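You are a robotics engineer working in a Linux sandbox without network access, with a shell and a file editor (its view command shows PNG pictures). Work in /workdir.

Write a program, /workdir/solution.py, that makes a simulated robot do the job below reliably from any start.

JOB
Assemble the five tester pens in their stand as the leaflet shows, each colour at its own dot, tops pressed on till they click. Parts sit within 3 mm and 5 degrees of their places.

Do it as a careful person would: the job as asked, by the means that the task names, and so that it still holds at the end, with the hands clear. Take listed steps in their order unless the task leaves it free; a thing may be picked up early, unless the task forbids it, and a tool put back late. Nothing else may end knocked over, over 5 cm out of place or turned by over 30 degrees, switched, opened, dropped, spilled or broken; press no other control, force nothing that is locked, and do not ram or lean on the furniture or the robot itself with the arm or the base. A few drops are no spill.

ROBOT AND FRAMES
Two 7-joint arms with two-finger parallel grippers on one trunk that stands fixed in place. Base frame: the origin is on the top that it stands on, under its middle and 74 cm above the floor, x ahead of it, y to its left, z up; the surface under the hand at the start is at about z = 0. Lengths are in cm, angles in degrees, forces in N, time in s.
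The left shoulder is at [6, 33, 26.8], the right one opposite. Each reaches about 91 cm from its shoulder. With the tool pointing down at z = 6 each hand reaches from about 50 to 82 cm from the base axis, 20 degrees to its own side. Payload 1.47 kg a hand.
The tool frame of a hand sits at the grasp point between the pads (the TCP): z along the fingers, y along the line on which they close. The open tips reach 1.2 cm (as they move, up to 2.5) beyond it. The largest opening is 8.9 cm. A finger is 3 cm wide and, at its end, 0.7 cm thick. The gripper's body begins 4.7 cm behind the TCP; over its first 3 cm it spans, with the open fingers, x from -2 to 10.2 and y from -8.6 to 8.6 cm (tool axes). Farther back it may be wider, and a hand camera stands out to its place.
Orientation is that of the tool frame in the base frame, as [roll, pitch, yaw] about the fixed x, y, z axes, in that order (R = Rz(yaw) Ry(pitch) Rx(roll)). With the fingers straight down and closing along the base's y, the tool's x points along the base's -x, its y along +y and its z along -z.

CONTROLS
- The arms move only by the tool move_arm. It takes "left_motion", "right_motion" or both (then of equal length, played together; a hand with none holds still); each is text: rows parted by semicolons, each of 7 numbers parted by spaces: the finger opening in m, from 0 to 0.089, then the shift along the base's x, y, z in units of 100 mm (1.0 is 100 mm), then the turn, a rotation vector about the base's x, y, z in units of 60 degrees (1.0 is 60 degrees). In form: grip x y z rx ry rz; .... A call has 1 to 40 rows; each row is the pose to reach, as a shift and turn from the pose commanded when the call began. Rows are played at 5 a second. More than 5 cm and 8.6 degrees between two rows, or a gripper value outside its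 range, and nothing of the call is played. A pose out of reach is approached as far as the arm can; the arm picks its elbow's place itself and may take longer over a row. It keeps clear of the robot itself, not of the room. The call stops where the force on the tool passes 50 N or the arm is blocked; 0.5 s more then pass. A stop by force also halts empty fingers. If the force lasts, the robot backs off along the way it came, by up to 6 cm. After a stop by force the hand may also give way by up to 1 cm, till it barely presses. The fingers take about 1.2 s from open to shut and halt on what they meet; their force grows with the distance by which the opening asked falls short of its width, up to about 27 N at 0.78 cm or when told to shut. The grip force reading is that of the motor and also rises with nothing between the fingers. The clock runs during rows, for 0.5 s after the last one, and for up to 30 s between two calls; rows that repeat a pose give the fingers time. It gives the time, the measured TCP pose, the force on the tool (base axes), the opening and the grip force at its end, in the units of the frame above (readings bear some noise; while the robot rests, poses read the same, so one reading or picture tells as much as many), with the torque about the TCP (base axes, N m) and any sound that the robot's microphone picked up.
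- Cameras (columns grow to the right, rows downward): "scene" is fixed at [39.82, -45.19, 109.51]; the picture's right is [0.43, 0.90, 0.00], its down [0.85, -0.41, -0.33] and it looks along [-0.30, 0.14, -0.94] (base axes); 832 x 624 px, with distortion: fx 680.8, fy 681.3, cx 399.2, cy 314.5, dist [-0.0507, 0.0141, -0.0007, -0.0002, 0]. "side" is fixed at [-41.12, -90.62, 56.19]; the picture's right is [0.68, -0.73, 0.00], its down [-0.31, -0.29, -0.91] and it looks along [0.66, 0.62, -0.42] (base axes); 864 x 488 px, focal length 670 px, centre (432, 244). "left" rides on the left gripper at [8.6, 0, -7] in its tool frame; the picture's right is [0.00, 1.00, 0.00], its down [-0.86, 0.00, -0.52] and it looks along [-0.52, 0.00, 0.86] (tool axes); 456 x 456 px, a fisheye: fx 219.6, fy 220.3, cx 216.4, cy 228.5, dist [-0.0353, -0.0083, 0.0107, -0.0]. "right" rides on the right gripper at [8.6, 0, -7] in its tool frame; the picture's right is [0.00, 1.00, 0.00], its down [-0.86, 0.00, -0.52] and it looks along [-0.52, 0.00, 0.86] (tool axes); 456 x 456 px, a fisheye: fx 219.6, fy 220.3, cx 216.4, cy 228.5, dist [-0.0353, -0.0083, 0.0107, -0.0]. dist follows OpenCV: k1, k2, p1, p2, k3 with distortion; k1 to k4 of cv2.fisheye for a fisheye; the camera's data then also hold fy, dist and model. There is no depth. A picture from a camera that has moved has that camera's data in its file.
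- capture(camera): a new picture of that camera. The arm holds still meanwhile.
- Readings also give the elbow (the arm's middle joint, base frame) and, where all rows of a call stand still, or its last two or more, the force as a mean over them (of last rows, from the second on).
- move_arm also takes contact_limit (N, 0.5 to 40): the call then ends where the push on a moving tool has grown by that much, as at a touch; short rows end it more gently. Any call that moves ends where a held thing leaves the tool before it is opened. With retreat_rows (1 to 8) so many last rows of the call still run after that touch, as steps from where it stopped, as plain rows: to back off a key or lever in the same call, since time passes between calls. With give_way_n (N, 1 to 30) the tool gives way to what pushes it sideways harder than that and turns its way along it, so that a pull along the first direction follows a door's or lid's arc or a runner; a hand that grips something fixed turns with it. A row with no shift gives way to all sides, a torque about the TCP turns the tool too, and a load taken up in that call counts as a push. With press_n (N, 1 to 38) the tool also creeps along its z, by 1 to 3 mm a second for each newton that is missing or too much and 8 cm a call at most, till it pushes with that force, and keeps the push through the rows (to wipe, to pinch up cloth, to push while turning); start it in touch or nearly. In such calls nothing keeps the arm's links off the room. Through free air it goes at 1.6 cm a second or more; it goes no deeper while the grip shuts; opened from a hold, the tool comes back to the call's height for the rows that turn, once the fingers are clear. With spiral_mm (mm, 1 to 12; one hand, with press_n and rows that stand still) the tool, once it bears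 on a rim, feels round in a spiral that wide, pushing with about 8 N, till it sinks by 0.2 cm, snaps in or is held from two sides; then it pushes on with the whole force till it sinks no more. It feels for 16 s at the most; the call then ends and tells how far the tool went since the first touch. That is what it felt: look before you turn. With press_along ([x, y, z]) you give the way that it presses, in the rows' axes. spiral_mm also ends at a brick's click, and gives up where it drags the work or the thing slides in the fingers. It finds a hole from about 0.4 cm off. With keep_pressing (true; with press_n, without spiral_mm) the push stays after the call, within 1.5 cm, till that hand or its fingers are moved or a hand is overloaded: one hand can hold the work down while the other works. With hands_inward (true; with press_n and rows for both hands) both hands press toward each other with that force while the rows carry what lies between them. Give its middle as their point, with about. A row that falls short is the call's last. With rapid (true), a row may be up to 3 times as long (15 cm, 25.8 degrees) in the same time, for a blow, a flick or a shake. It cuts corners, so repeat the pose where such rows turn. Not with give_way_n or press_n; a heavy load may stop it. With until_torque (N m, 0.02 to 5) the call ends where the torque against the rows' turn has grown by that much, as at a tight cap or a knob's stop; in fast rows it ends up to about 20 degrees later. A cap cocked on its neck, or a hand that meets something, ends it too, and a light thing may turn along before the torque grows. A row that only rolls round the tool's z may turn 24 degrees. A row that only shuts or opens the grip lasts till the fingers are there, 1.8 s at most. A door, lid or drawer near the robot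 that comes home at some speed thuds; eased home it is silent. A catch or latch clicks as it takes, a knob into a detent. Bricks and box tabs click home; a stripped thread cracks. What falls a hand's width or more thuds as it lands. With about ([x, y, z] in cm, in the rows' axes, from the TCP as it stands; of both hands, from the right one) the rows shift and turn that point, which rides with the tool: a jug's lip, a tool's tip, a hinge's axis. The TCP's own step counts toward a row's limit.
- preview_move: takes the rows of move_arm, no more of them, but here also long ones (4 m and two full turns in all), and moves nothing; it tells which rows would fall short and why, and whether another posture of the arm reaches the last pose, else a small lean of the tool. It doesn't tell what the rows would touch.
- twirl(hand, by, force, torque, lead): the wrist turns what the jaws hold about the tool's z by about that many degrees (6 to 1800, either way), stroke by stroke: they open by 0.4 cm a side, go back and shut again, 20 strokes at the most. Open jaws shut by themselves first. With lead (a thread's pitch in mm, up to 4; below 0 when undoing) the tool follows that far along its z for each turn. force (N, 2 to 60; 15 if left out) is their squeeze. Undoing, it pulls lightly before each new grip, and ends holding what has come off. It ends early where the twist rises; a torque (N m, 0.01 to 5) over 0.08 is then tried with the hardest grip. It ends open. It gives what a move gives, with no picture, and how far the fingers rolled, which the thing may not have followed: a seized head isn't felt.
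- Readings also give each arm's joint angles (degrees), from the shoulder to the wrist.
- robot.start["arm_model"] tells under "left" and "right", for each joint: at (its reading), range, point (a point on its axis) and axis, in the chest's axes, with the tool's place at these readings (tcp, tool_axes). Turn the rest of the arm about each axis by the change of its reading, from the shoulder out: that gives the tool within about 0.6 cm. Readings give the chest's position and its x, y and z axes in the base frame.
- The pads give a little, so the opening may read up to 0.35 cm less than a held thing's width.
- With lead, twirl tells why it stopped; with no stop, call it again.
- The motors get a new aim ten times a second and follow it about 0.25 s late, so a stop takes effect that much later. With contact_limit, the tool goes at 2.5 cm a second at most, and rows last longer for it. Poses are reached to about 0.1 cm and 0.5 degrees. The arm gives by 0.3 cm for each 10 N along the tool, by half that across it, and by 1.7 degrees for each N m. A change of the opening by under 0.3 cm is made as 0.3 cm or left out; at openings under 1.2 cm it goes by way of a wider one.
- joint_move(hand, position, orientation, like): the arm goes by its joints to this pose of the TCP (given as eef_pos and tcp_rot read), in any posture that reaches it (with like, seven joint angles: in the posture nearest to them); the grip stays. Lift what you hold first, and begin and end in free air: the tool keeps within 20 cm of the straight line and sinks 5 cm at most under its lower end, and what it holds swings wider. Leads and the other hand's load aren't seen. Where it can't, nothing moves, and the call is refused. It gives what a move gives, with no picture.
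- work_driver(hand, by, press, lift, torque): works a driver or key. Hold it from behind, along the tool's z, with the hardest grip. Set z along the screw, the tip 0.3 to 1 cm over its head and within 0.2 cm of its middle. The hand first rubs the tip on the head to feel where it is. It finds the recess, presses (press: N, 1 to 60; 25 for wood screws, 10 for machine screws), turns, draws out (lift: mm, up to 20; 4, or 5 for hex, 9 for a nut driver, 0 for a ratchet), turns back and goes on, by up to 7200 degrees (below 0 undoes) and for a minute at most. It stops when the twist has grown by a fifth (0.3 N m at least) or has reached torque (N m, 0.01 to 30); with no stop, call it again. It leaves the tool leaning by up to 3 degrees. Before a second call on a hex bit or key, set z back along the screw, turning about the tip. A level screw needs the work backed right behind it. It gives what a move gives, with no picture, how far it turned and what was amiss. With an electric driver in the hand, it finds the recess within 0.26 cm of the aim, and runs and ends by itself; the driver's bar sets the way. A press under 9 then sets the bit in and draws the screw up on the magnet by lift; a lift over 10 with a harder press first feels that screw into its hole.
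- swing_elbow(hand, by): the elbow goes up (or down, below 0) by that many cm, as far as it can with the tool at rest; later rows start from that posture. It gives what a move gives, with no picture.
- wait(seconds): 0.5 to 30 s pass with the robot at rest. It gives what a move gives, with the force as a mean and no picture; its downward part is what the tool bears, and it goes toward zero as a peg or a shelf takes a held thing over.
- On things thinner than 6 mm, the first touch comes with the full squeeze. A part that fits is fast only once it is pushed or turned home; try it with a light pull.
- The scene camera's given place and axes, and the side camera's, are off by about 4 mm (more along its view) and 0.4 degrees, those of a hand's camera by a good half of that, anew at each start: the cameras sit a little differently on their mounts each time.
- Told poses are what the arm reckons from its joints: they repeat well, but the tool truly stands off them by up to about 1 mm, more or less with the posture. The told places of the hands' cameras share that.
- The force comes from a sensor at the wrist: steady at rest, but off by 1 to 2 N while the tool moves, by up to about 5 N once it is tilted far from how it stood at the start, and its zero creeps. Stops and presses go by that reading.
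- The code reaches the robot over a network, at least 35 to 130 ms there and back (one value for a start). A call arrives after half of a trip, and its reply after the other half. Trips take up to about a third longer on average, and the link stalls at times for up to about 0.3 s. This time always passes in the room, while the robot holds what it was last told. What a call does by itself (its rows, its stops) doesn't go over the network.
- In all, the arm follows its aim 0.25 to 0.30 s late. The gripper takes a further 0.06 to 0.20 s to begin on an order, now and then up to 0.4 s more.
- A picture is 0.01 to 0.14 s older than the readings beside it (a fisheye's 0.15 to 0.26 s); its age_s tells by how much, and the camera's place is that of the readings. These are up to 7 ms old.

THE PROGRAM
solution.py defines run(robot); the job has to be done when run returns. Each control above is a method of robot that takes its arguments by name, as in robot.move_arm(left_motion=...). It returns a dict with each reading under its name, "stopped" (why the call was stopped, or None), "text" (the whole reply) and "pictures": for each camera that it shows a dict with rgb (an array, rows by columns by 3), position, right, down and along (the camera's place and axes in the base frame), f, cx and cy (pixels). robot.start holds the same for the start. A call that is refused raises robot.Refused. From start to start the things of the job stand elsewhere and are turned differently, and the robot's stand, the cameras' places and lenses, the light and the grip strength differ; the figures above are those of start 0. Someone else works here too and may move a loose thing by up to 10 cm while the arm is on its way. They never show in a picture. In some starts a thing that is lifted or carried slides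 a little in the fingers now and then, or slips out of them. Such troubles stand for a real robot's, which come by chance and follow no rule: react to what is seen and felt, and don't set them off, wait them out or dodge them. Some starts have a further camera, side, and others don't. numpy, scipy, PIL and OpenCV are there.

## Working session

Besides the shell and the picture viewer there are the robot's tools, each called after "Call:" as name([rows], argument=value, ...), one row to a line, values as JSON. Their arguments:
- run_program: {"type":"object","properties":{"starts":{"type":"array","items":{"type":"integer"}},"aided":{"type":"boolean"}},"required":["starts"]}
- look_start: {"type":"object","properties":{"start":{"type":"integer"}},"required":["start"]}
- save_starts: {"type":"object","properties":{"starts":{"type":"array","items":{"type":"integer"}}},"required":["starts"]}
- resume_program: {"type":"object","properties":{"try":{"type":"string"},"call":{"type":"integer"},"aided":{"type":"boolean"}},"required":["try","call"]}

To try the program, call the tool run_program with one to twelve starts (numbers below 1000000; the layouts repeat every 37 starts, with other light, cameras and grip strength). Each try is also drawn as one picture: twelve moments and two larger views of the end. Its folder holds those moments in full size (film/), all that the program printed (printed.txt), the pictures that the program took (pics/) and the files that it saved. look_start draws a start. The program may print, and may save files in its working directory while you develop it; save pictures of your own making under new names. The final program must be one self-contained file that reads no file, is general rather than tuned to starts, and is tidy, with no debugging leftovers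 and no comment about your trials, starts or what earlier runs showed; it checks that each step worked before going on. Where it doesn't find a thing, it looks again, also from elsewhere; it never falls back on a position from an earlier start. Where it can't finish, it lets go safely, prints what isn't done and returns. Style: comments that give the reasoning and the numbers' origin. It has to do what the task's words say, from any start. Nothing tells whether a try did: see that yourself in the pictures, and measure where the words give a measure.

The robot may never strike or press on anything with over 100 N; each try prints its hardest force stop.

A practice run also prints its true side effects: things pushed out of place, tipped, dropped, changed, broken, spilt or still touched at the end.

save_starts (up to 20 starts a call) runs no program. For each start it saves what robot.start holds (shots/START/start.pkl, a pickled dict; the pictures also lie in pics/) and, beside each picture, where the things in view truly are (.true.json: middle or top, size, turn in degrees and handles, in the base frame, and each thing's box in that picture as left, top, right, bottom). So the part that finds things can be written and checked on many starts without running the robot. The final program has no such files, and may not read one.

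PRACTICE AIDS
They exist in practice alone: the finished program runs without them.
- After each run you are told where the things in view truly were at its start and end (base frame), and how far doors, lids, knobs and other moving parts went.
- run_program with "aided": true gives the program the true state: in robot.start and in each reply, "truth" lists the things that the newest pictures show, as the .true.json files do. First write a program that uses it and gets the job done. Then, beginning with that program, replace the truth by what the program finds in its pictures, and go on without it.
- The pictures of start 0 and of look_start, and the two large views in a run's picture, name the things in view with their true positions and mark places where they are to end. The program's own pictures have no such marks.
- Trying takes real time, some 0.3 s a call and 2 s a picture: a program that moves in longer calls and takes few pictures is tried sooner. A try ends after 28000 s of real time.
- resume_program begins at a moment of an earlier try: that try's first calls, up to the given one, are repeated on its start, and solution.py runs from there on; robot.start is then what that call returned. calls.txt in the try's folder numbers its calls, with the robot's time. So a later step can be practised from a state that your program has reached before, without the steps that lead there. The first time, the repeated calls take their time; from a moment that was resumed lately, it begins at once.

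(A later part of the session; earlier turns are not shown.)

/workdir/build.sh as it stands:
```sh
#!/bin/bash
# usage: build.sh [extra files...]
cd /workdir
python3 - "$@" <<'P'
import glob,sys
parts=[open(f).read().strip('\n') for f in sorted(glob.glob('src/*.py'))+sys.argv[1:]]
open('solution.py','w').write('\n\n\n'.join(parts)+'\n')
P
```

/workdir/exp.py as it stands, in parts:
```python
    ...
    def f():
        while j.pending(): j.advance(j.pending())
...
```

Call:
resume_program(try="090_start661", call=599, aided=true)

```text
start 661: the program ran to its end; ended at 1268 s after 163 calls; force stops 0; side effects: none; picture: runs/092_start661/film.png
truly, at the start (base frame, cm): black pen barrel middle [21.9, 27.4, 2.7], turned -90.0 degrees; bare black refill middle [25.5, -16.3, 6.6], turned -90.0 degrees; blue pen barrel middle [21.9, 40.0, 2.7], turned -90.0 degrees; bare blue refill middle [25.5, -28.8, 6.6], turned -90.0 degrees; red pen barrel middle [21.9, 31.6, 2.7], turned -90.0 degrees; bare red refill middle [25.5, -20.4, 6.6], turned -90.0 degrees; green pen barrel middle [21.9, 23.2, 2.7], turned -90.0 degrees; bare green refill middle [25.5, -12.1, 6.6], turned -90.0 degrees; orange pen barrel middle [21.9, 35.8, 2.7], turned -90.0 degrees; bare orange refill middle [25.5, -24.6, 6.6], turned -90.0 degrees; black pen top middle [21.5, -20.1, 1.5], turned -45.0 degrees; blue pen top middle [22.2, -23.1, 1.5], turned -38.0 degrees; red pen top middle [15.0, -25.0, 1.5], turned -15.0 degrees; green pen top middle [17.6, -12.1, 3.5], turned -90.0 degrees; orange pen top middle [17.6, -16.3, 3.5], turned -90.0 degrees; tester pen leaflet middle [49.4, 2.8, 13.3], turned -91.0 degrees
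truly, at the end (base frame, cm): black pen barrel middle [23.2, 14.0, 7.4], turned 114.0 degrees; bare black refill middle [23.3, 14.0, 6.9], turned -77.0 degrees; blue pen barrel middle [23.5, 9.7, 7.4], turned 116.0 degrees; bare blue refill middle [23.5, 9.7, 6.9], turned -76.0 degrees; red pen barrel middle [23.6, 5.5, 7.4], turned 114.0 degrees; bare red refill middle [23.6, 5.5, 6.9], turned -77.0 degrees; green pen barrel middle [23.8, 1.4, 7.4], turned 115.0 degrees; bare green refill middle [23.8, 1.5, 6.9], turned -84.0 degrees; orange pen barrel middle [24.1, -2.9, 7.4], turned 115.0 degrees; bare orange refill middle [24.1, -2.9, 6.9], turned -87.0 degrees; black pen top middle [23.2, 14.0, 14.3], turned -39.0 degrees; blue pen top middle [23.5, 9.7, 14.3], turned -83.0 degrees; red pen top middle [23.6, 5.5, 14.3], turned 115.0 degrees; green pen top middle [23.8, 1.4, 14.3], turned -85.0 degrees; orange pen top middle [24.1, -2.9, 14.3], turned -75.0 degrees
#609 push l [  8.5   0.  -90.  -10. ] [ 0.32 -6.39] f 4 c1.7 gone 6.4
#623 push l [  5.5   0.   90.  -10. ] [ 0.32 -6.39] f 4 c2.5 gone 6.5
#638 push l [  5.5   0.  -90.  -10. ] [ 0.12 -2.4 ] f 4 c3.1 gone 2.4
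  #662 REFUSED left 
  #688 other posture [-12. -42.  14. 116. -27.   3.  -8.] [ -0. -40.   7. 113. -52.   8.  11.]
END missing [] n 762 cpu 44
```

```bash
cd /workdir && ./build.sh && awk 'length>120' solution.py | wc -l && python3 -m py_compile solution.py && (python3 -m pyflakes solution.py 2>&1 | head); grep -nE "open\(|pickle|truth|start [0-9]|trial|debug|TODO" solution.py; wc -l solution.py; md5sum solution.py; cp solution.py final_d.py; cp -r src src_093; ls runs | sed 's/.*start//' | sort -n | uniq | awk '$1>=640' | tr '\n' ' '
```

```text
0
python3.13: No module named pyflakes
2106 solution.py
4d48f4c41f715fbba3e0986be9de4f9d  solution.py
646 648 659 661 
```

Call:
run_program(starts=[740,741,742,743,744,745,746,747,748,749,750,751])

```text
start 740: the program ran to its end; ended at 1657 s after 942 calls; force stops 0; side effects: none; picture: runs/093_start740/film.png
truly, at the start (base frame, cm): black pen barrel middle [21.9, 7.4, 2.7], turned -90.0 degrees; bare black refill middle [25.5, -36.4, 6.6], turned -90.0 degrees; blue pen barrel middle [21.9, 20.0, 2.7], turned -90.0 degrees; bare blue refill middle [25.5, -48.8, 6.6], turned -90.0 degrees; red pen barrel middle [21.9, 11.6, 2.7], turned -90.0 degrees; bare red refill middle [25.5, -40.4, 6.6], turned -90.0 degrees; green pen barrel middle [21.9, 3.2, 2.7], turned -90.0 degrees; bare green refill middle [25.5, -32.2, 6.6], turned -90.0 degrees; orange pen barrel middle [21.9, 15.8, 2.7], turned -90.0 degrees; bare orange refill middle [25.5, -44.7, 6.6], turned -90.0 degrees; black pen top middle [22.9, -38.9, 1.5], turned 17.0 degrees; blue pen top middle [22.9, -48.0, 1.5], turned -16.0 degrees; red pen top middle [26.1, -54.4, 0.8], turned -112.0 degrees; green pen top middle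 [18.4, -26.7, 1.5], turned 93.0 degrees; orange pen top middle [21.0, -28.6, 1.5], turned 160.0 degrees; sign post middle [9.8, -86.7, 7.0], turned -90.0 degrees
truly, at the end (base frame, cm): black pen barrel middle [23.2, -6.0, 7.4], turned 114.0 degrees; bare black refill middle [23.3, -6.0, 6.9], turned -77.0 degrees; blue pen barrel middle [23.5, -10.3, 7.4], turned 130.0 degrees; bare blue refill middle [23.5, -10.3, 6.9], turned -61.0 degrees; red pen barrel middle [23.6, -14.6, 7.4], turned 118.0 degrees; bare red refill middle [23.6, -14.6, 6.9], turned -52.0 degrees; green pen barrel middle [23.9, -18.6, 7.4], turned 121.0 degrees; bare green refill middle [23.9, -18.6, 6.9], turned -71.0 degrees; orange pen barrel middle [24.1, -22.9, 7.4], turned 115.0 degrees; bare orange refill middle [24.1, -22.9, 6.9], turned -9.0 degrees; black pen top middle [23.2, -6.0, 14.3], turned 147.0 degrees; blue pen top middle [23.5, -10.3, 14.3], turned 131.0 degrees; red pen top middle [23.6, -14.6, 14.3], turned 92.0 degrees; green pen top middle [23.9, -18.6, 14.3], turned -94.0 degrees; orange pen top middle [24.1, -22.9, 14.3], turned -155.0 degrees
All five pens are assembled.

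start 741: the program ran to its end; ended at 1007 s after 590 calls; force stops 0; side effects: none; picture: runs/093_start741/film.png
truly, at the start (base frame, cm): black pen barrel middle [31.9, 17.4, 2.7], turned -90.0 degrees; bare black refill middle [35.5, -26.4, 6.6], turned -90.0 degrees; blue pen barrel middle [31.9, 30.0, 2.7], turned -90.0 degrees; bare blue refill middle [35.5, -38.8, 6.6], turned -90.0 degrees; red pen barrel middle [31.9, 21.6, 2.7], turned -90.0 degrees; bare red refill middle [35.5, -30.4, 6.6], turned -90.0 degrees; green pen barrel middle [31.9, 13.2, 2.7], turned -90.0 degrees; bare green refill middle [35.5, -22.2, 6.6], turned -90.0 degrees; orange pen barrel middle [31.9, 25.8, 2.7], turned -90.0 degrees; bare orange refill middle [35.5, -34.7, 6.6], turned -90.0 degrees; black pen top middle [27.6, -30.5, 3.5], turned -90.0 degrees; blue pen top middle [31.9, -32.9, 1.5], turned 69.0 degrees; red pen top middle [24.6, -39.7, 1.5], turned -24.0 degrees; green pen top middle [27.6, -22.1, 3.5], turned -90.0 degrees; orange pen top middle [27.6, -26.3, 3.5], turned -90.0 degrees; tester pen leaflet middle [57.9, 4.9, 13.3], turned -85.0 degrees
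truly, at the end (base frame, cm): black pen barrel middle [31.5, 3.9, 7.4], turned -69.0 degrees; bare black refill middle [31.5, 4.0, 6.9], turned -78.0 degrees; blue pen barrel middle [31.6, -0.3, 7.4], turned -126.0 degrees; bare blue refill middle [31.6, -0.3, 6.9], turned -96.0 degrees; red pen barrel middle [31.6, -4.5, 7.4], turned -132.0 degrees; bare red refill middle [31.5, -4.5, 6.9], turned -112.0 degrees; green pen barrel middle [31.6, -8.7, 7.4], turned -108.0 degrees; bare green refill middle [31.6, -8.7, 6.9], turned -87.0 degrees; orange pen barrel middle [31.6, -12.9, 7.4], turned 120.0 degrees; bare orange refill middle [31.5, -12.9, 6.9], turned -26.0 degrees; black pen top middle [31.5, 3.9, 14.3], turned -114.0 degrees; blue pen top middle [31.6, -0.3, 14.3], turned -163.0 degrees; red pen top middle [31.6, -4.5, 14.3], turned 158.0 degrees; green pen top middle [31.6, -8.7, 14.3], turned -82.0 degrees; orange pen top middle [31.6, -12.9, 14.3], turned -102.0 degrees
All five pens are assembled.

start 742: the program ran to its end; ended at 1142 s after 711 calls; force stops 0; side effects: none; picture: runs/093_start742/film.png
truly, at the start (base frame, cm): black pen barrel middle [21.9, 27.4, 2.7], turned -90.0 degrees; bare black refill middle [25.5, -16.3, 6.6], turned -90.0 degrees; blue pen barrel middle [21.9, 40.0, 2.7], turned -90.0 degrees; bare blue refill middle [25.5, -28.8, 6.6], turned -90.0 degrees; red pen barrel middle [21.9, 31.6, 2.7], turned -90.0 degrees; bare red refill middle [25.5, -20.4, 6.6], turned -90.0 degrees; green pen barrel middle [21.9, 23.2, 2.7], turned -90.0 degrees; bare green refill middle [25.5, -12.1, 6.6], turned -90.0 degrees; orange pen barrel middle [21.9, 35.8, 2.7], turned -90.0 degrees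; bare orange refill middle [25.5, -24.6, 6.6], turned -90.0 degrees; black pen top middle [14.5, -22.5, 1.5], turned -143.0 degrees; blue pen top middle [22.4, -24.1, 1.5], turned -42.0 degrees; red pen top middle [20.2, -30.8, 1.5], turned -5.0 degrees; green pen top middle [17.6, -12.1, 3.5], turned -90.0 degrees; orange pen top middle [17.6, -16.3, 3.5], turned -90.0 degrees; tester pen leaflet middle [44.4, 4.3, 13.3], turned -94.0 degrees
truly, at the end (base frame, cm): black pen barrel middle [23.1, 13.9, 7.4], turned 112.0 degrees; bare black refill middle [23.1, 13.9, 6.9], turned -101.0 degrees; blue pen barrel middle [23.4, 9.6, 7.4], turned 117.0 degrees; bare blue refill middle [23.4, 9.6, 6.9], turned -70.0 degrees; red pen barrel middle [23.5, 5.5, 7.4], turned 115.0 degrees; bare red refill middle [23.6, 5.5, 6.9], turned -99.0 degrees; green pen barrel middle [23.7, 1.2, 7.4], turned 115.0 degrees; bare green refill middle [23.7, 1.3, 6.9], turned -99.0 degrees; orange pen barrel middle [23.9, -2.9, 7.4], turned 125.0 degrees; bare orange refill middle [23.9, -2.9, 6.9], turned 17.0 degrees; black pen top middle [23.1, 13.9, 14.3], turned 24.0 degrees; blue pen top middle [23.4, 9.6, 14.3], turned 180.0 degrees; red pen top middle [23.5, 5.5, 14.3], turned -135.0 degrees; green pen top middle [23.7, 1.2, 14.3], turned -75.0 degrees; orange pen top middle [23.9, -2.9, 14.3], turned -177.0 degrees
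All five pens are assembled.

start 743: the program ran to its end; ended at 1043 s after 609 calls; force stops 0; side effects: none; picture: runs/093_start743/film.png
truly, at the start (base frame, cm): black pen barrel middle [31.9, 7.4, 2.7], turned -90.0 degrees; bare black refill middle [35.5, -36.4, 6.6], turned -90.0 degrees; blue pen barrel middle [31.9, 20.0, 2.7], turned -90.0 degrees; bare blue refill middle [35.5, -48.8, 6.6], turned -90.0 degrees; red pen barrel middle [31.9, 11.6, 2.7], turned -90.0 degrees; bare red refill middle [35.5, -40.4, 6.6], turned -90.0 degrees; green pen barrel middle [31.9, 3.2, 2.7], turned -90.0 degrees; bare green refill middle [35.5, -32.2, 6.6], turned -90.0 degrees; orange pen barrel middle [31.9, 15.8, 2.7], turned -90.0 degrees; bare orange refill middle [35.5, -44.7, 6.6], turned -90.0 degrees; black pen top middle [31.0, -39.2, 1.5], turned -39.0 degrees; blue pen top middle [24.6, -49.4, 1.5], turned -28.0 degrees; red pen top middle [27.8, -54.4, 0.8], turned -119.0 degrees; green pen top middle [25.1, -29.5, 1.5], turned 160.0 degrees; orange pen top middle [27.6, -36.3, 3.5], turned -90.0 degrees; sign post middle [19.8, -86.7, 7.0], turned -90.0 degrees
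truly, at the end (base frame, cm): black pen barrel middle [31.6, -6.0, 7.4], turned -112.0 degrees; bare black refill middle [31.6, -6.1, 6.9], turned -54.0 degrees; blue pen barrel middle [31.6, -10.3, 7.4], turned -115.0 degrees; bare blue refill middle [31.6, -10.4, 6.9], turned -36.0 degrees; red pen barrel middle [31.5, -14.4, 7.4], turned -110.0 degrees; bare red refill middle [31.5, -14.4, 6.9], turned -54.0 degrees; green pen barrel middle [31.6, -18.7, 7.4], turned -114.0 degrees; bare green refill middle [31.7, -18.7, 6.9], turned -76.0 degrees; orange pen barrel middle [31.6, -23.0, 7.4], turned -152.0 degrees; bare orange refill middle [31.6, -23.0, 6.9], turned -163.0 degrees; black pen top middle [31.6, -6.0, 14.3], turned 135.0 degrees; blue pen top middle [31.6, -10.3, 14.3], turned 170.0 degrees; red pen top middle [31.5, -14.4, 14.3], turned -176.0 degrees; green pen top middle [31.6, -18.7, 14.3], turned 151.0 degrees; orange pen top middle [31.6, -23.0, 14.3], turned -82.0 degrees
All five pens are assembled.

start 744: the program ran to its end; ended at 994 s after 604 calls; force stops 0; side effects: none; picture: runs/093_start744/film.png
truly, at the start (base frame, cm): black pen barrel middle [31.9, 27.4, 2.7], turned -90.0 degrees; bare black refill middle [35.5, -16.3, 6.6], turned -90.0 degrees; blue pen barrel middle [31.9, 40.0, 2.7], turned -90.0 degrees; bare blue refill middle [35.5, -28.8, 6.6], turned -90.0 degrees; red pen barrel middle [31.9, 31.6, 2.7], turned -90.0 degrees; bare red refill middle [35.5, -20.4, 6.6], turned -90.0 degrees; green pen barrel middle [31.9, 23.2, 2.7], turned -90.0 degrees; bare green refill middle [35.5, -12.1, 6.6], turned -90.0 degrees; orange pen barrel middle [31.9, 35.8, 2.7], turned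 -90.0 degrees; bare orange refill middle [35.5, -24.6, 6.6], turned -90.0 degrees; black pen top middle [27.6, -20.5, 3.5], turned -90.0 degrees; blue pen top middle [24.8, -22.8, 1.5], turned 5.0 degrees; red pen top middle [31.2, -30.5, 1.5], turned -93.0 degrees; green pen top middle [25.4, -9.4, 1.5], turned -73.0 degrees; orange pen top middle [27.6, -16.3, 3.5], turned -90.0 degrees; pen tester stand middle [30.8, 5.5, 3.4], turned -90.0 degrees
truly, at the end (base frame, cm): black pen barrel middle [31.6, 13.9, 7.4], turned -112.0 degrees; bare black refill middle [31.6, 13.9, 6.9], turned -32.0 degrees; blue pen barrel middle [31.6, 9.6, 7.4], turned -112.0 degrees; bare blue refill middle [31.5, 9.6, 6.9], turned -104.0 degrees; red pen barrel middle [31.6, 5.5, 7.4], turned -83.0 degrees; bare red refill middle [31.6, 5.5, 6.9], turned -88.0 degrees; green pen barrel middle [31.6, 1.4, 7.4], turned -125.0 degrees; bare green refill middle [31.6, 1.4, 6.9], turned -91.0 degrees; orange pen barrel middle [31.6, -2.9, 7.4], turned -96.0 degrees; bare orange refill middle [31.6, -2.9, 6.9], turned -84.0 degrees; black pen top middle [31.6, 13.9, 14.3], turned -60.0 degrees; blue pen top middle [31.6, 9.6, 14.3], turned 171.0 degrees; red pen top middle [31.6, 5.5, 14.3], turned -158.0 degrees; green pen top middle [31.6, 1.4, 14.3], turned -156.0 degrees; orange pen top middle [31.6, -2.9, 14.3], turned -33.0 degrees
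All five pens are assembled.

start 745: the program ran to its end; ended at 1391 s after 797 calls; force stops 0; side effects: none; picture: runs/093_start745/film.png
truly, at the start (base frame, cm): black pen barrel middle [26.9, 7.4, 2.7], turned -90.0 degrees; bare black refill middle [30.5, -36.3, 6.6], turned -90.0 degrees; blue pen barrel middle [26.9, 20.0, 2.7], turned -90.0 degrees; bare blue refill middle [30.5, -48.8, 6.6], turned -90.0 degrees; red pen barrel middle [26.9, 11.6, 2.7], turned -90.0 degrees; bare red refill middle [30.5, -40.4, 6.6], turned -90.0 degrees; green pen barrel middle [26.9, 3.2, 2.7], turned -90.0 degrees; bare green refill middle [30.5, -32.1, 6.6], turned -90.0 degrees; orange pen barrel middle [26.9, 15.8, 2.7], turned -90.0 degrees; bare orange refill middle [30.5, -44.6, 6.6], turned -90.0 degrees; black pen top middle [26.2, -40.4, 1.5], turned 57.0 degrees; blue pen top middle [20.0, -45.5, 1.5], turned -14.0 degrees; red pen top middle [32.1, -51.7, 1.5], turned 92.0 degrees; green pen top middle [19.6, -30.2, 1.5], turned 26.0 degrees; orange pen top middle [19.8, -36.7, 1.5], turned 14.0 degrees; tester pen leaflet middle [50.3, -27.2, 13.3], turned -96.0 degrees
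truly, at the end (base frame, cm): black pen barrel middle [28.2, -6.2, 7.4], turned -155.0 degrees; bare black refill middle [28.2, -6.2, 6.9], turned -54.0 degrees; blue pen barrel middle [28.2, -10.4, 7.4], turned -154.0 degrees; red pen barrel middle [28.5, -14.6, 7.4], turned -109.0 degrees; bare red refill middle [28.5, -14.6, 6.9], turned -53.0 degrees; green pen barrel middle [28.7, -18.9, 7.4], turned -124.0 degrees; bare green refill middle [28.7, -18.9, 6.9], turned 156.0 degrees; orange pen barrel middle [28.8, -23.0, 7.4], turned -140.0 degrees; bare orange refill middle [28.8, -23.0, 6.9], turned -61.0 degrees; black pen top middle [28.2, -6.2, 14.3], turned 104.0 degrees; blue pen top middle [28.2, -10.4, 14.3], turned 160.0 degrees; red pen top middle [28.5, -14.6, 14.3], turned 94.0 degrees; green pen top middle [28.7, -18.9, 14.3], turned -81.0 degrees; orange pen top middle [28.8, -23.0, 14.3], turned -171.0 degrees
All five pens are assembled.

start 746: the program ran to its end; ended at 1086 s after 673 calls; force stops 0; side effects: none; picture: runs/093_start746/film.png
truly, at the start (base frame, cm): black pen barrel middle [31.9, 27.4, 2.7], turned -90.0 degrees; bare black refill middle [35.5, -16.3, 6.6], turned -90.0 degrees; blue pen barrel middle [31.9, 40.0, 2.7], turned -90.0 degrees; bare blue refill middle [35.5, -28.8, 6.6], turned -90.0 degrees; red pen barrel middle [31.9, 31.6, 2.7], turned -90.0 degrees; bare red refill middle [35.5, -20.4, 6.6], turned -90.0 degrees; green pen barrel middle [31.9, 23.2, 2.7], turned -90.0 degrees; bare green refill middle [35.5, -12.1, 6.6], turned -90.0 degrees; orange pen barrel middle [31.9, 35.8, 2.7], turned -90.0 degrees; bare orange refill middle [35.5, -24.6, 6.6], turned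 -90.0 degrees; black pen top middle [31.0, -18.4, 1.5], turned 20.0 degrees; blue pen top middle [32.6, -27.4, 1.5], turned 31.0 degrees; red pen top middle [26.3, -32.3, 1.5], turned 38.0 degrees; green pen top middle [27.6, -12.1, 3.5], turned -90.0 degrees; orange pen top middle [27.6, -16.3, 3.5], turned -90.0 degrees; pen tester stand middle [30.8, 5.5, 3.4], turned -90.0 degrees
truly, at the end (base frame, cm): black pen barrel middle [31.6, 13.9, 7.4], turned -65.0 degrees; bare black refill middle [31.6, 13.9, 6.9], turned -76.0 degrees; blue pen barrel middle [31.7, 9.8, 7.4], turned -87.0 degrees; bare blue refill middle [31.7, 9.8, 6.9], turned -99.0 degrees; red pen barrel middle [31.6, 5.6, 7.4], turned -81.0 degrees; bare red refill middle [31.6, 5.6, 6.9], turned -70.0 degrees; green pen barrel middle [31.7, 1.4, 7.4], turned -94.0 degrees; bare green refill middle [31.7, 1.4, 6.9], turned -83.0 degrees; orange pen barrel middle [31.7, -2.9, 7.4], turned -98.0 degrees; bare orange refill middle [31.6, -2.8, 6.9], turned -87.0 degrees; black pen top middle [31.6, 13.9, 14.3], turned 16.0 degrees; blue pen top middle [31.7, 9.8, 14.3], turned -151.0 degrees; red pen top middle [31.6, 5.6, 14.3], turned -180.0 degrees; green pen top middle [31.7, 1.4, 14.3], turned -51.0 degrees; orange pen top middle [31.7, -2.9, 14.3], turned -48.0 degrees
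Setback: the fingers closed to 3.5 cm on the black top
Setback: the fingers closed to 3.5 cm on the black top
Setback: the fingers closed to 3.5 cm on the black top
Setback: the fingers closed to 3.5 cm on the black top
All five pens are assembled.

start 747: the program ran to its end; ended at 1512 s after 856 calls; force stops 0; side effects: none; picture: runs/093_start747/film.png
truly, at the start (base frame, cm): black pen barrel middle [21.9, 12.4, 2.7], turned -90.0 degrees; bare black refill middle [25.5, -31.4, 6.6], turned -90.0 degrees; blue pen barrel middle [21.9, 25.0, 2.7], turned -90.0 degrees; bare blue refill middle [25.5, -43.8, 6.6], turned -90.0 degrees; red pen barrel middle [21.9, 16.6, 2.7], turned -90.0 degrees; bare red refill middle [25.5, -35.4, 6.6], turned -90.0 degrees; green pen barrel middle [21.9, 8.2, 2.7], turned -90.0 degrees; bare green refill middle [25.5, -27.2, 6.6], turned -90.0 degrees; orange pen barrel middle [21.9, 20.8, 2.7], turned -90.0 degrees; bare orange refill middle [25.5, -39.7, 6.6], turned -90.0 degrees; black pen top middle [17.6, -35.5, 3.5], turned -90.0 degrees; blue pen top middle [22.8, -41.2, 1.5], turned -15.0 degrees; red pen top middle [22.2, -45.1, 1.5], turned -5.0 degrees; green pen top middle [17.6, -27.1, 3.5], turned -90.0 degrees; orange pen top middle [15.0, -32.1, 1.5], turned -4.0 degrees; tester pen leaflet middle [43.4, -20.0, 13.3], turned -89.0 degrees
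truly, at the end (base frame, cm): black pen barrel middle [23.1, -1.2, 7.4], turned 154.0 degrees; bare black refill middle [23.1, -1.2, 6.9], turned -15.0 degrees; blue pen barrel middle [23.3, -5.5, 7.4], turned 159.0 degrees; red pen barrel middle [23.4, -9.7, 7.4], turned 158.0 degrees; bare red refill middle [23.4, -9.7, 6.9], turned -56.0 degrees; green pen barrel middle [23.5, -13.8, 7.4], turned 160.0 degrees; bare green refill middle [23.5, -13.8, 6.9], turned -114.0 degrees; orange pen barrel middle [23.7, -18.1, 7.4], turned 147.0 degrees; black pen top middle [23.1, -1.2, 14.3], turned -157.0 degrees; blue pen top middle [23.3, -5.5, 14.3], turned 176.0 degrees; red pen top middle [23.4, -9.7, 14.3], turned 103.0 degrees; green pen top middle [23.5, -13.8, 14.3], turned -93.0 degrees; orange pen top middle [23.7, -18.1, 14.3], turned -118.0 degrees
Setback: the left hand was stopped short
All five pens are assembled.

start 748: the program ran to its end; ended at 1222 s after 718 calls; force stops 0; side effects: none; picture: runs/093_start748/film.png
truly, at the start (base frame, cm): black pen barrel middle [21.9, 17.4, 2.7], turned -90.0 degrees; bare black refill middle [25.5, -26.3, 6.6], turned -90.0 degrees; blue pen barrel middle [21.9, 30.0, 2.7], turned -90.0 degrees; bare blue refill middle [25.5, -38.8, 6.6], turned -90.0 degrees; red pen barrel middle [21.9, 21.6, 2.7], turned -90.0 degrees; bare red refill middle [25.5, -30.4, 6.6], turned -90.0 degrees; green pen barrel middle [21.9, 13.2, 2.7], turned -90.0 degrees; bare green refill middle [25.5, -22.1, 6.6], turned -90.0 degrees; orange pen barrel middle [21.9, 25.8, 2.7], turned -90.0 degrees; bare orange refill middle [25.5, -34.6, 6.6], turned -90.0 degrees; black pen top middle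 [20.7, -30.4, 1.5], turned 37.0 degrees; blue pen top middle [17.6, -34.7, 3.5], turned -90.0 degrees; red pen top middle [20.7, -48.0, 0.6], turned 118.0 degrees; green pen top middle [17.6, -22.1, 3.5], turned -90.0 degrees; orange pen top middle [14.4, -25.6, 1.5], turned -33.0 degrees; sign post middle [9.8, -76.7, 7.0], turned -90.0 degrees
truly, at the end (base frame, cm): black pen barrel middle [23.4, 4.0, 7.4], turned 113.0 degrees; bare black refill middle [23.4, 4.1, 6.9], turned -77.0 degrees; blue pen barrel middle [23.6, -0.3, 7.4], turned 116.0 degrees; bare blue refill middle [23.6, -0.3, 6.9], turned -120.0 degrees; red pen barrel middle [23.9, -4.4, 7.4], turned 115.0 degrees; bare red refill middle [23.9, -4.3, 6.9], turned -99.0 degrees; green pen barrel middle [24.1, -8.6, 7.4], turned 115.0 degrees; bare green refill middle [24.1, -8.5, 6.9], turned -78.0 degrees; orange pen barrel middle [24.3, -12.9, 7.4], turned 116.0 degrees; bare orange refill middle [24.3, -12.9, 6.9], turned -121.0 degrees; black pen top middle [23.4, 4.0, 14.3], turned 53.0 degrees; blue pen top middle [23.6, -0.3, 14.3], turned -119.0 degrees; red pen top middle [23.9, -4.4, 14.3], turned 66.0 degrees; green pen top middle [24.1, -8.6, 14.3], turned -89.0 degrees; orange pen top middle [24.3, -12.9, 14.3], turned -46.0 degrees
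All five pens are assembled.

start 749: the program ran to its end; ended at 1565 s after 975 calls; force stops 0; side effects: none; picture: runs/093_start749/film.png
truly, at the start (base frame, cm): black pen barrel middle [21.9, 7.4, 2.7], turned -90.0 degrees; bare black refill middle [25.5, -36.4, 6.6], turned -90.0 degrees; blue pen barrel middle [21.9, 20.0, 2.7], turned -90.0 degrees; bare blue refill middle [25.5, -48.8, 6.6], turned -90.0 degrees; red pen barrel middle [21.9, 11.6, 2.7], turned -90.0 degrees; bare red refill middle [25.5, -40.4, 6.6], turned -90.0 degrees; green pen barrel middle [21.9, 3.2, 2.7], turned -90.0 degrees; bare green refill middle [25.5, -32.2, 6.6], turned -90.0 degrees; orange pen barrel middle [21.9, 15.8, 2.7], turned -90.0 degrees; bare orange refill middle [25.5, -44.7, 6.6], turned -90.0 degrees; black pen top middle [17.6, -40.5, 3.5], turned -90.0 degrees; blue pen top middle [14.6, -43.4, 1.5], turned 0.0 degrees; red pen top middle [20.0, -52.2, 1.5], turned 57.0 degrees; green pen top middle [17.6, -32.1, 3.5], turned -90.0 degrees; orange pen top middle [21.6, -38.1, 1.5], turned 107.0 degrees; tester pen leaflet middle [45.3, -15.0, 13.3], turned -90.0 degrees
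truly, at the end (base frame, cm): black pen barrel middle [21.8, -9.4, 7.4], turned 157.0 degrees; bare black refill middle [21.8, -9.4, 6.9], turned -12.0 degrees; blue pen barrel middle [21.8, -13.7, 7.4], turned 158.0 degrees; bare blue refill middle [21.7, -13.7, 6.9], turned -34.0 degrees; red pen barrel middle [21.8, -17.9, 7.4], turned 114.0 degrees; bare red refill middle [21.9, -17.9, 6.9], turned -55.0 degrees; green pen barrel middle [21.8, -21.9, 7.4], turned 112.0 degrees; bare green refill middle [21.7, -21.9, 6.9], turned -64.0 degrees; orange pen barrel middle [21.7, -26.3, 7.4], turned 111.0 degrees; bare orange refill middle [21.7, -26.3, 6.9], turned -28.0 degrees; black pen top middle [21.8, -9.4, 14.3], turned -100.0 degrees; blue pen top middle [21.8, -13.7, 14.3], turned -26.0 degrees; red pen top middle [21.8, -17.9, 14.3], turned 167.0 degrees; green pen top middle [21.8, -21.9, 14.3], turned -99.0 degrees; orange pen top middle [21.7, -26.3, 14.3], turned -61.0 degrees
Setback: the pens do not show plainly
All five pens are assembled.

start 750: the program ran to its end; ended at 1027 s after 608 calls; force stops 0; side effects: none; picture: runs/093_start750/film.png
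truly, at the start (base frame, cm): black pen barrel middle [21.9, 27.4, 2.7], turned -90.0 degrees; bare black refill middle [25.5, -16.3, 6.6], turned -90.0 degrees; blue pen barrel middle [21.9, 40.0, 2.7], turned -90.0 degrees; bare blue refill middle [25.5, -28.8, 6.6], turned -90.0 degrees; red pen barrel middle [21.9, 31.6, 2.7], turned -90.0 degrees; bare red refill middle [25.5, -20.4, 6.6], turned -90.0 degrees; green pen barrel middle [21.9, 23.2, 2.7], turned -90.0 degrees; bare green refill middle [25.5, -12.1, 6.6], turned -90.0 degrees; orange pen barrel middle [21.9, 35.8, 2.7], turned -90.0 degrees; bare orange refill middle [25.5, -24.6, 6.6], turned -90.0 degrees; black pen top middle [17.6, -20.5, 3.5], turned -90.0 degrees; blue pen top middle [21.9, -26.0, 1.5], turned 50.0 degrees; red pen top middle [21.7, -31.5, 1.5], turned -35.0 degrees; green pen top middle [17.6, -12.1, 3.5], turned -90.0 degrees; orange pen top middle [17.6, -16.3, 3.5], turned -90.0 degrees; tester pen leaflet middle [49.4, 7.2, 13.3], turned -92.0 degrees
truly, at the end (base frame, cm): black pen barrel middle [21.6, 13.9, 7.4], turned 177.0 degrees; bare black refill middle [21.6, 13.9, 6.9], turned -82.0 degrees; blue pen barrel middle [21.6, 9.7, 7.4], turned 123.0 degrees; bare blue refill middle [21.6, 9.7, 6.9], turned -68.0 degrees; red pen barrel middle [21.6, 5.5, 7.4], turned 113.0 degrees; bare red refill middle [21.6, 5.5, 6.9], turned -78.0 degrees; green pen barrel middle [21.7, 1.4, 7.4], turned 112.0 degrees; bare green refill middle [21.7, 1.4, 6.9], turned -89.0 degrees; orange pen barrel middle [21.6, -2.8, 7.4], turned 118.0 degrees; bare orange refill middle [21.6, -2.9, 6.9], turned -95.0 degrees; black pen top middle [21.6, 13.9, 14.3], turned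 -101.0 degrees; blue pen top middle [21.7, 9.6, 14.3], turned -137.0 degrees; red pen top middle [21.6, 5.5, 14.3], turned -21.0 degrees; green pen top middle [21.7, 1.4, 14.3], turned -163.0 degrees; orange pen top middle [21.6, -2.8, 14.3], turned -103.0 degrees
All five pens are assembled.

start 751: the program ran to its end; ended at 994 s after 583 calls; force stops 0; side effects: none; picture: runs/093_start751/film.png
truly, at the start (base frame, cm): black pen barrel middle [26.9, 2.4, 2.7], turned -90.0 degrees; bare black refill middle [30.5, -41.3, 6.6], turned -90.0 degrees; blue pen barrel middle [26.9, 15.0, 2.7], turned -90.0 degrees; bare blue refill middle [30.5, -53.8, 6.6], turned -90.0 degrees; red pen barrel middle [26.9, 6.6, 2.7], turned -90.0 degrees; bare red refill middle [30.5, -45.4, 6.6], turned -90.0 degrees; green pen barrel middle [26.9, -1.8, 2.7], turned -90.0 degrees; bare green refill middle [30.5, -37.1, 6.6], turned -90.0 degrees; orange pen barrel middle [26.9, 10.8, 2.7], turned -90.0 degrees; bare orange refill middle [30.5, -49.6, 6.6], turned -90.0 degrees; black pen top middle [26.9, -43.1, 1.5], turned 39.0 degrees; blue pen top middle [26.6, -48.2, 1.5], turned 65.0 degrees; red pen top middle [19.8, -57.3, 1.5], turned -14.0 degrees; green pen top middle [22.6, -37.1, 3.5], turned -90.0 degrees; orange pen top middle [22.6, -41.3, 3.5], turned -90.0 degrees; tester pen leaflet middle [53.4, -15.1, 13.3], turned -89.0 degrees
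truly, at the end (base frame, cm): black pen barrel middle [26.5, -11.1, 7.4], turned -156.0 degrees; bare black refill middle [26.5, -11.0, 6.9], turned -50.0 degrees; blue pen barrel middle [26.6, -15.3, 7.4], turned -123.0 degrees; bare blue refill middle [26.6, -15.3, 6.9], turned -33.0 degrees; red pen barrel middle [26.6, -19.5, 7.4], turned -138.0 degrees; bare red refill middle [26.6, -19.6, 6.9], turned -36.0 degrees; green pen barrel middle [26.6, -23.8, 7.4], turned -156.0 degrees; bare green refill middle [26.6, -23.8, 6.9], turned -65.0 degrees; orange pen barrel middle [26.6, -27.9, 7.4], turned -157.0 degrees; bare orange refill middle [26.6, -27.9, 6.9], turned 67.0 degrees; black pen top middle [26.5, -11.1, 14.3], turned 102.0 degrees; blue pen top middle [26.6, -15.3, 14.3], turned 110.0 degrees; red pen top middle [26.6, -19.5, 14.3], turned 151.0 degrees; green pen top middle [26.6, -23.8, 14.3], turned -65.0 degrees; orange pen top middle [26.6, -27.9, 14.3], turned -69.0 degrees
All five pens are assembled.
```

```bash
cd /workdir && ls runs/093_start745/film runs/093_start747/film | head -40; ls runs/093_start745/pics | tail -8; ls runs/093_start747/pics | tail -8; grep -n "stopped" runs/093_start747/calls.txt | head -5; head -3 runs/093_start747/calls.txt; cat t132.py
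```

```text
runs/093_start745/film:
00_0s.png
01_38s.png
02_103s.png
03_146s.png
04_229s.png
05_316s.png
06_489s.png
07_669s.png
08_830s.png
09_970s.png
10_1199s.png
11_1391s.png

runs/093_start747/film:
00_0s.png
01_49s.png
02_98s.png
03_160s.png
04_251s.png
05_349s.png
06_536s.png
07_696s.png
08_858s.png
09_1059s.png
10_1240s.png
11_1512s.png
835_right.json
835_right.png
850_right.json
850_right.png
853_right.json
853_right.png
856_right.json
856_right.png
885_right.json
885_right.png
910_right.json
910_right.png
913_right.json
913_right.png
916_right.json
916_right.png
1 1.1 s move_arm
2 3.2 s joint_move
3 5.4 s joint_move
import json,numpy as np,glob,sys
run,lo,hi=sys.argv[1],int(sys.argv[2]),int(sys.argv[3])
fs=sorted(glob.glob('/workdir/runs/%s/pics/*.json'%run),key=lambda f:int(f.split('/')[-1].split('_')[0]))
for f in fs:
    b=f.split('/')[-1];n=int(b.split('_')[0])
    if not lo<=n<=hi or 'true' in b or not ('left' in b or 'right' in b): continue
    d=json.load(open(f))
    r,dn,a=(np.array(d[k]) for k in ('right','down','along'))
    z=-0.52*dn+0.86*a;x=-0.86*dn-0.52*a
    print(n,b.split('_')[1][0],np.round(np.array(d['position'])-8.6*x+7*z).astype(int),'%d'%np.degrees(np.arccos(-z[2]/np.linalg.norm(z))),end='; ')
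```

View /workdir/runs/093_start747/film.png

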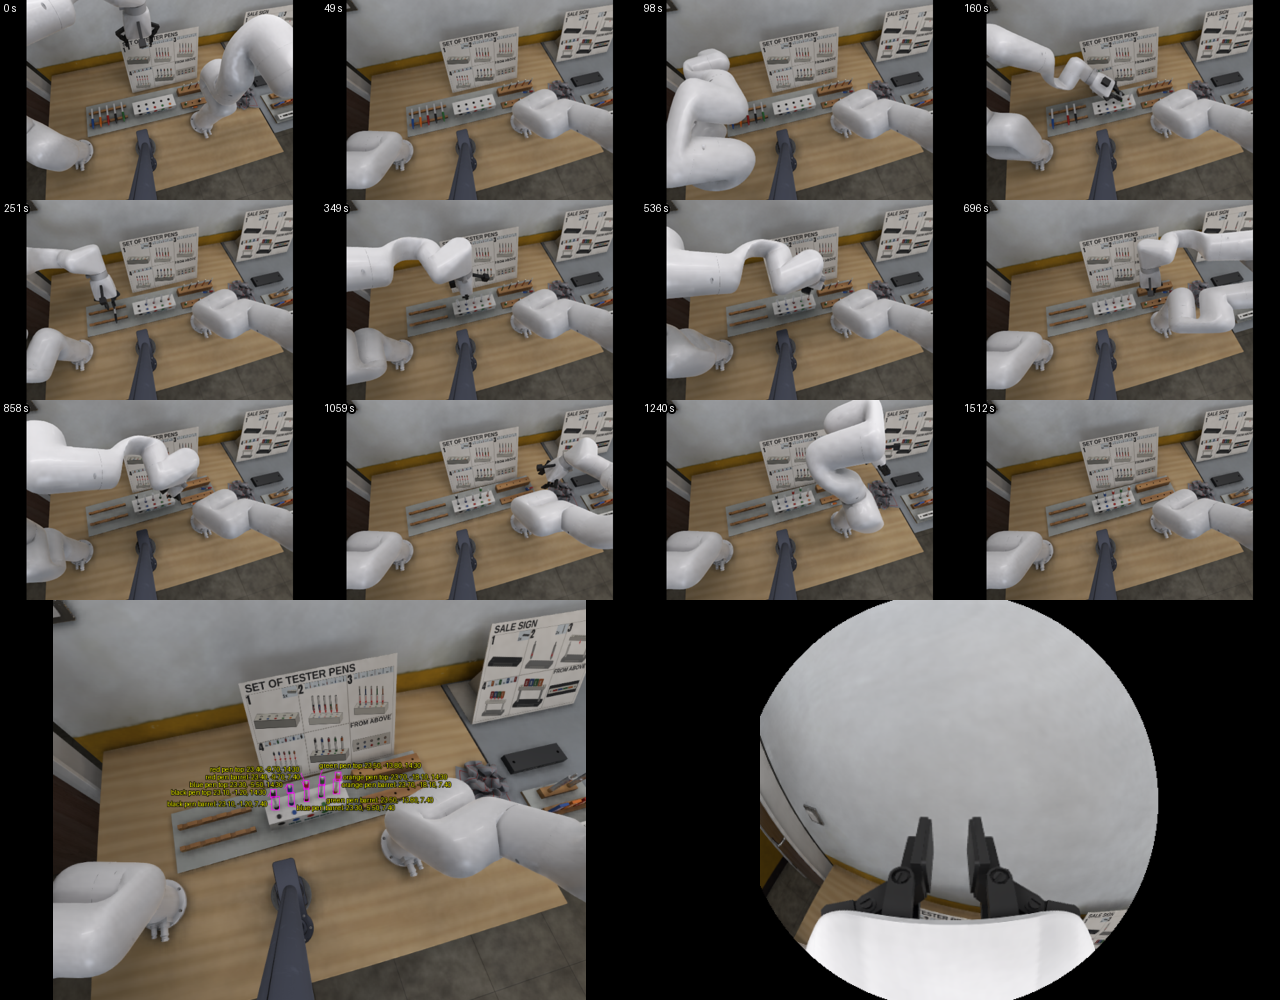

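```bash
cd /workdir && python3 t132.py 093_start747 380 1000; echo; python3 t132.py 093_start745 380 1000; echo; python3 - <<'P'
import glob,cv2,numpy as np
rows=[]
for run in ('093_start745','093_start747'):
    fs=sorted(glob.glob('runs/%s/pics/*.png'%run),key=lambda f:int(f.split('/')[-1].split('_')[0]))[-3:]
    print(fs)
    rows.append(np.hstack([cv2.resize(cv2.imread(f)[20:300,80:360],None,fx=2,fy=2,interpolation=cv2.INTER_CUBIC) for f in fs]))
cv2.imwrite('v/a.png',np.vstack(rows))
P
```

```text
380 l [ 25 -34  21] 19; 389 l [20 -9 30] 19; 392 l [13 -4 21] 29; 403 r [ 26 -45  21] 19; 412 r [23 -6 30] 20; 415 r [12 -8 21] 29; 425 r [ 26 -30  21] 20; 433 r [21  0 30] 20; 442 r [ 21 -31  10] 22; 451 r [ 21 -51  10] 17; 454 r [ 23 -47  10] 17; 461 l [ 18 -27  14] 15; 471 l [ 23 -14  22] 15; 475 l [15 -4 22] 27; 488 l [ 18 -35  14] 14; 497 l [23 -1 22] 14; 500 l [15 -4 22] 26; 515 l [ 20 -33  11] 14; 527 l [22 -8 24] 4; 530 l [21 -8 24] 3; 534 l [19 -7 24] 12; 538 l [27 18 16] 17; 541 l [28 11 16] 17; 547 l [ 15 -10  16] 17; 555 l [ 27 -27  16] 17; 558 l [ 24 -31  16] 17; 561 l [ 23 -42  16] 17; 646 l [ 23 -39  10] 17; 649 l [ 24 -35  10] 17; 652 l [ 19 -27  10] 22; 655 l [ 21 -27  12] 27; 668 r [ 22 -54  10] 17; 672 r [ 24 -50  10] 17; 676 r [ 25 -48  12] 0; 689 r [ 17 -55   9] 17; 692 r [ 21 -49  10] 17; 697 r [ 23 -52  11] 29; 709 r [ 21 -10  21] 59; 729 r [ 25 -44  12] 0; 745 r [ 21 -53   9] 17; 759 r [ 15 -53  11] 37; 773 r [21 -6 21] 52; 796 l [ 22 -34  10] 17; 800 l [ 22 -33  11] 30; 808 r [ 10 -47   8] 47; 815 r [ 17 -38  12] 40; 828 r [ 21 -53   9] 17; 831 r [ 22 -50  10] 31; 834 r [ 11 -56  12] 19; 846 r [ 15 -52  11] 45; 857 r [ 25 -20  22] 44; 862 r [15 -5 21] 29; 878 r [ 21 -10  24] 17; 881 r [24 -9 24] 11; 885 r [ 25 -11  24] 12; 910 r [ 21 -10  24] 17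; 913 r [24 -9 24] 11; 916 r [ 24 -10  24] 9; 
381 r [ 30 -40  21] 0; 390 r [ 27 -14  30] 0; 399 r [ 30 -49  21] 0; 410 r [ 27 -10  30] 0; 420 r [ 30 -36  21] 0; 428 r [27 -6 30] 0; 437 r [ 24 -32  10] 17; 444 r [ 24 -35  10] 17; 447 r [ 30 -58  10] 17; 450 r [ 21 -52  10] 17; 453 r [ 25 -46  10] 17; 458 r [ 20 -30  12] 32; 473 r [ 18 -58   9] 17; 476 r [ 23 -57  11] 30; 487 r [ 27 -21  21] 59; 492 r [20 -8 22] 27; 505 r [ 32 -52  11] 0; 521 r [ 18 -59   9] 17; 527 r [ 24 -56  11] 30; 536 r [ 27 -12  21] 60; 541 r [ 26 -11  24] 8; 559 r [ 27 -40  12] 0; 573 r [ 18 -55   9] 17; 583 r [ 23 -57  11] 0; 595 r [27 -4 21] 89; 599 r [ 17 -10  21] 31; 628 l [ 17 -10  21] 31; 631 l [ 21 -16  23] 18; 635 l [ 19 -12  23] 22; 638 l [26 10 16] 17; 641 l [21  4 16] 17; 644 l [ 20 -14  16] 17; 648 l [ 22 -27  16] 17; 651 l [ 26 -35  16] 17; 654 l [ 28 -42  13] 36; 714 l [ 22 -31  10] 17; 717 l [ 23 -40  10] 17; 732 l [ 24 -29  12] 5; 737 l [ 22 -32  11] 0; 751 l [17 -9  9] 17; 754 l [17 -8 11] 27; 757 l [ 16 -12  13] 15; 762 l [ 15 -14  11] 0; 773 l [ 27 -22  21] 90; 778 l [20 -9 21] 28; 804 r [ 30 -50  10] 17; 817 r [ 21 -51  12] 29; 835 r [26 -9 21] 60; 850 r [ 26 -15  24] 17; 853 r [ 30 -14  24] 11; 856 r [ 32 -20  22] 25; 
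['runs/093_start745/pics/850_right.png', 'runs/093_start745/pics/853_right.png', 'runs/093_start745/pics/856_right.png']
['runs/093_start747/pics/910_right.png', 'runs/093_start747/pics/913_right.png', 'runs/093_start747/pics/916_right.png']
```

View /workdir/v/a.png

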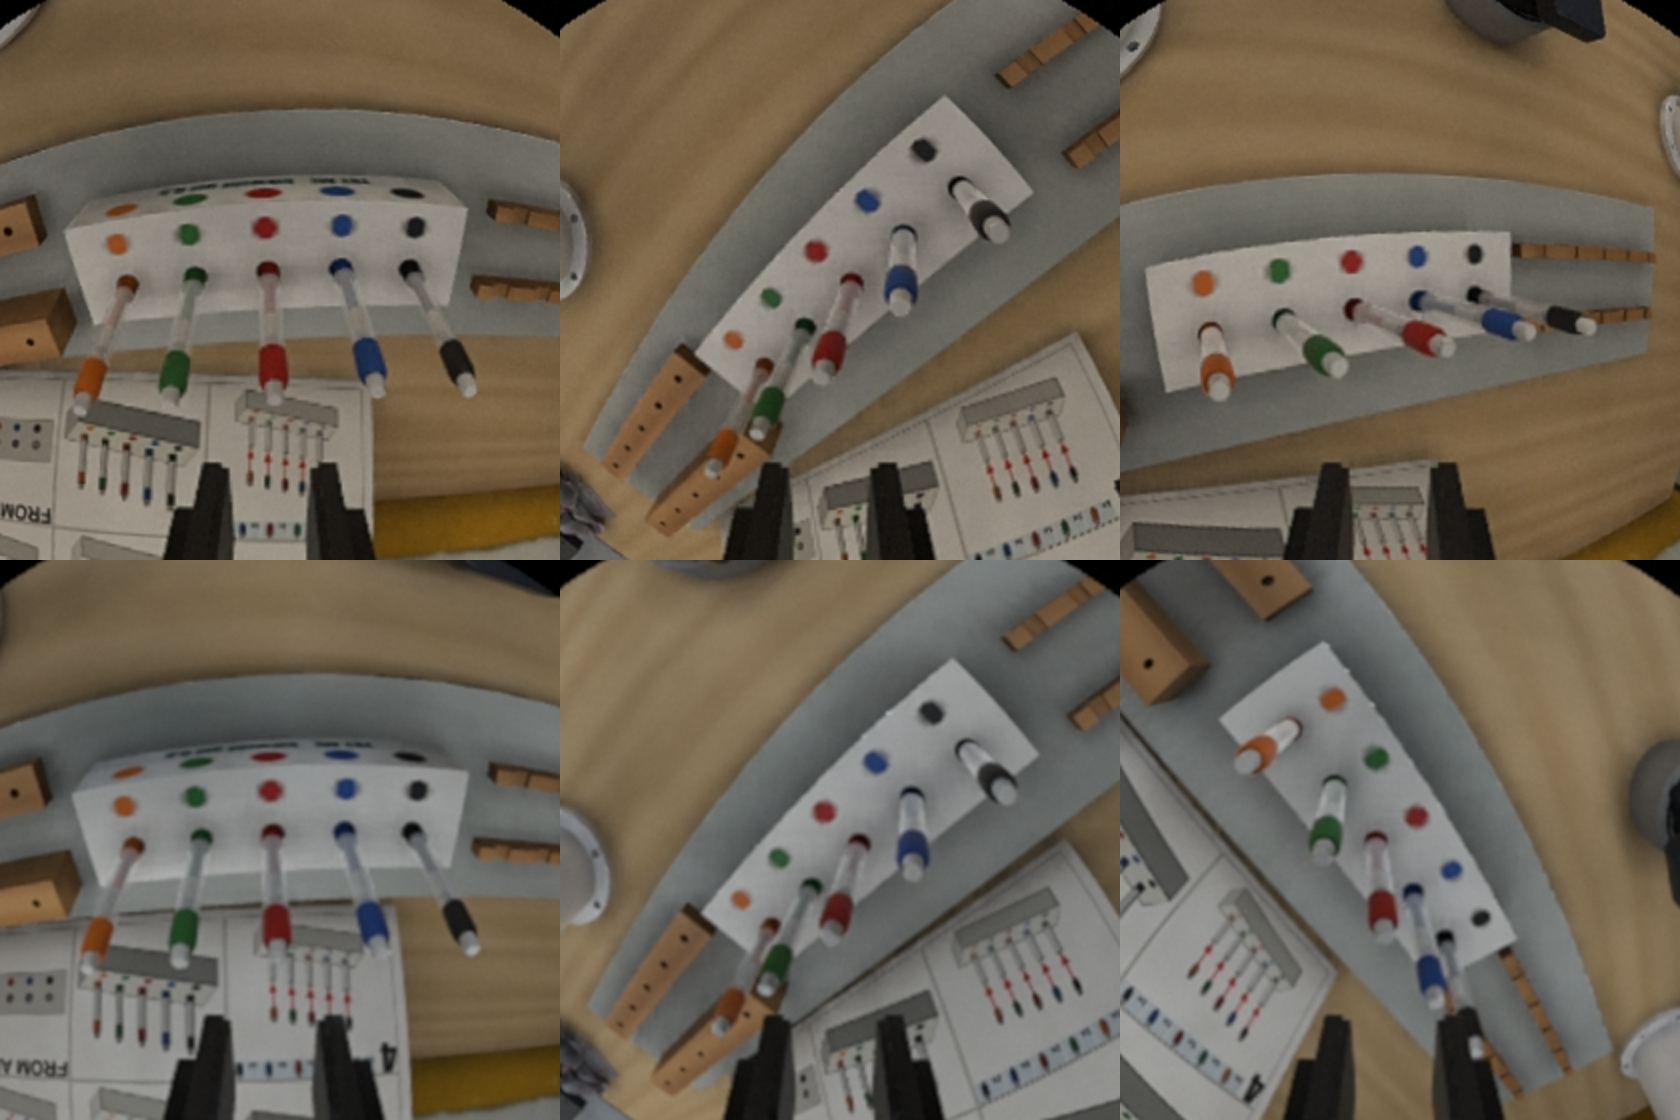

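```bash
cd /workdir && python3 t132.py 093_start747 150 380; echo; python3 t132.py 093_start745 150 380; echo; grep -n capture runs/093_start747/calls.txt | tail -4;  grep -n capture runs/093_start745/calls.txt | tail -4
```

```text
151 l [23 25 13] 30; 165 l [23 -4 18] 60; 181 l [23 12 13] 29; 190 l [23  0 18] 60; 201 l [16 -4 22] 31; 205 l [25 -5 23] 25; 208 l [ 23 -11  24] 12; 332 l [ 25 -38  21] 20; 341 l [ 20 -17  30] 20; 344 l [13 -4 21] 29; 355 l [ 25 -27  21] 0; 362 l [ 22 -14  30] 0; 366 l [13 -4 21] 29; 380 l [ 25 -34  21] 19; 
154 l [28 20 13] 29; 165 l [25 -9 18] 60; 178 l [28  8 13] 29; 188 l [25 -5 18] 60; 199 l [21 -9 22] 31; 204 l [30 -9 22] 25; 208 l [ 27 -14  24] 8; 339 r [ 30 -45  21] 0; 348 r [ 27 -23  30] 0; 357 r [ 30 -32  21] 0; 366 r [ 27 -19  30] 0; 371 r [ 16 -11  21] 32; 
822:822 1451.5 s capture
847:847 1499.0 s capture
850:850 1501.8 s capture
853:853 1505.8 s capture
774:774 1355.5 s capture
789:789 1379.3 s capture
792:792 1382.3 s capture
795:795 1385.8 s capture
```

```bash
cd /workdir && python3 - <<'P'
import glob,cv2,numpy as np
rows=[]
for run,ns in (('093_start745',(199,850)),('093_start747',(201,910))):
    ims=[]
    for n in ns:
        f=glob.glob('runs/%s/pics/%d_*.png'%(run,n))[0]
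        im=cv2.resize(cv2.imread(f)[110:240,105:335],None,fx=4,fy=4,interpolation=cv2.INTER_CUBIC)
        hsv=cv2.cvtColor(im,cv2.COLOR_BGR2HSV).astype(float);hsv[...,1]*=2.2;hsv[...,2]*=1.4
        im=cv2.cvtColor(hsv.clip(0,255).astype(np.uint8),cv2.COLOR_HSV2BGR)
        cv2.putText(im,'%s #%d'%(run[-3:],n),(5,25),0,.9,(0,255,255),2);ims.append(im)
    rows.append(np.hstack(ims))
cv2.imwrite('v/a.png',np.vstack(rows))
P
```

```text
(no output)
```

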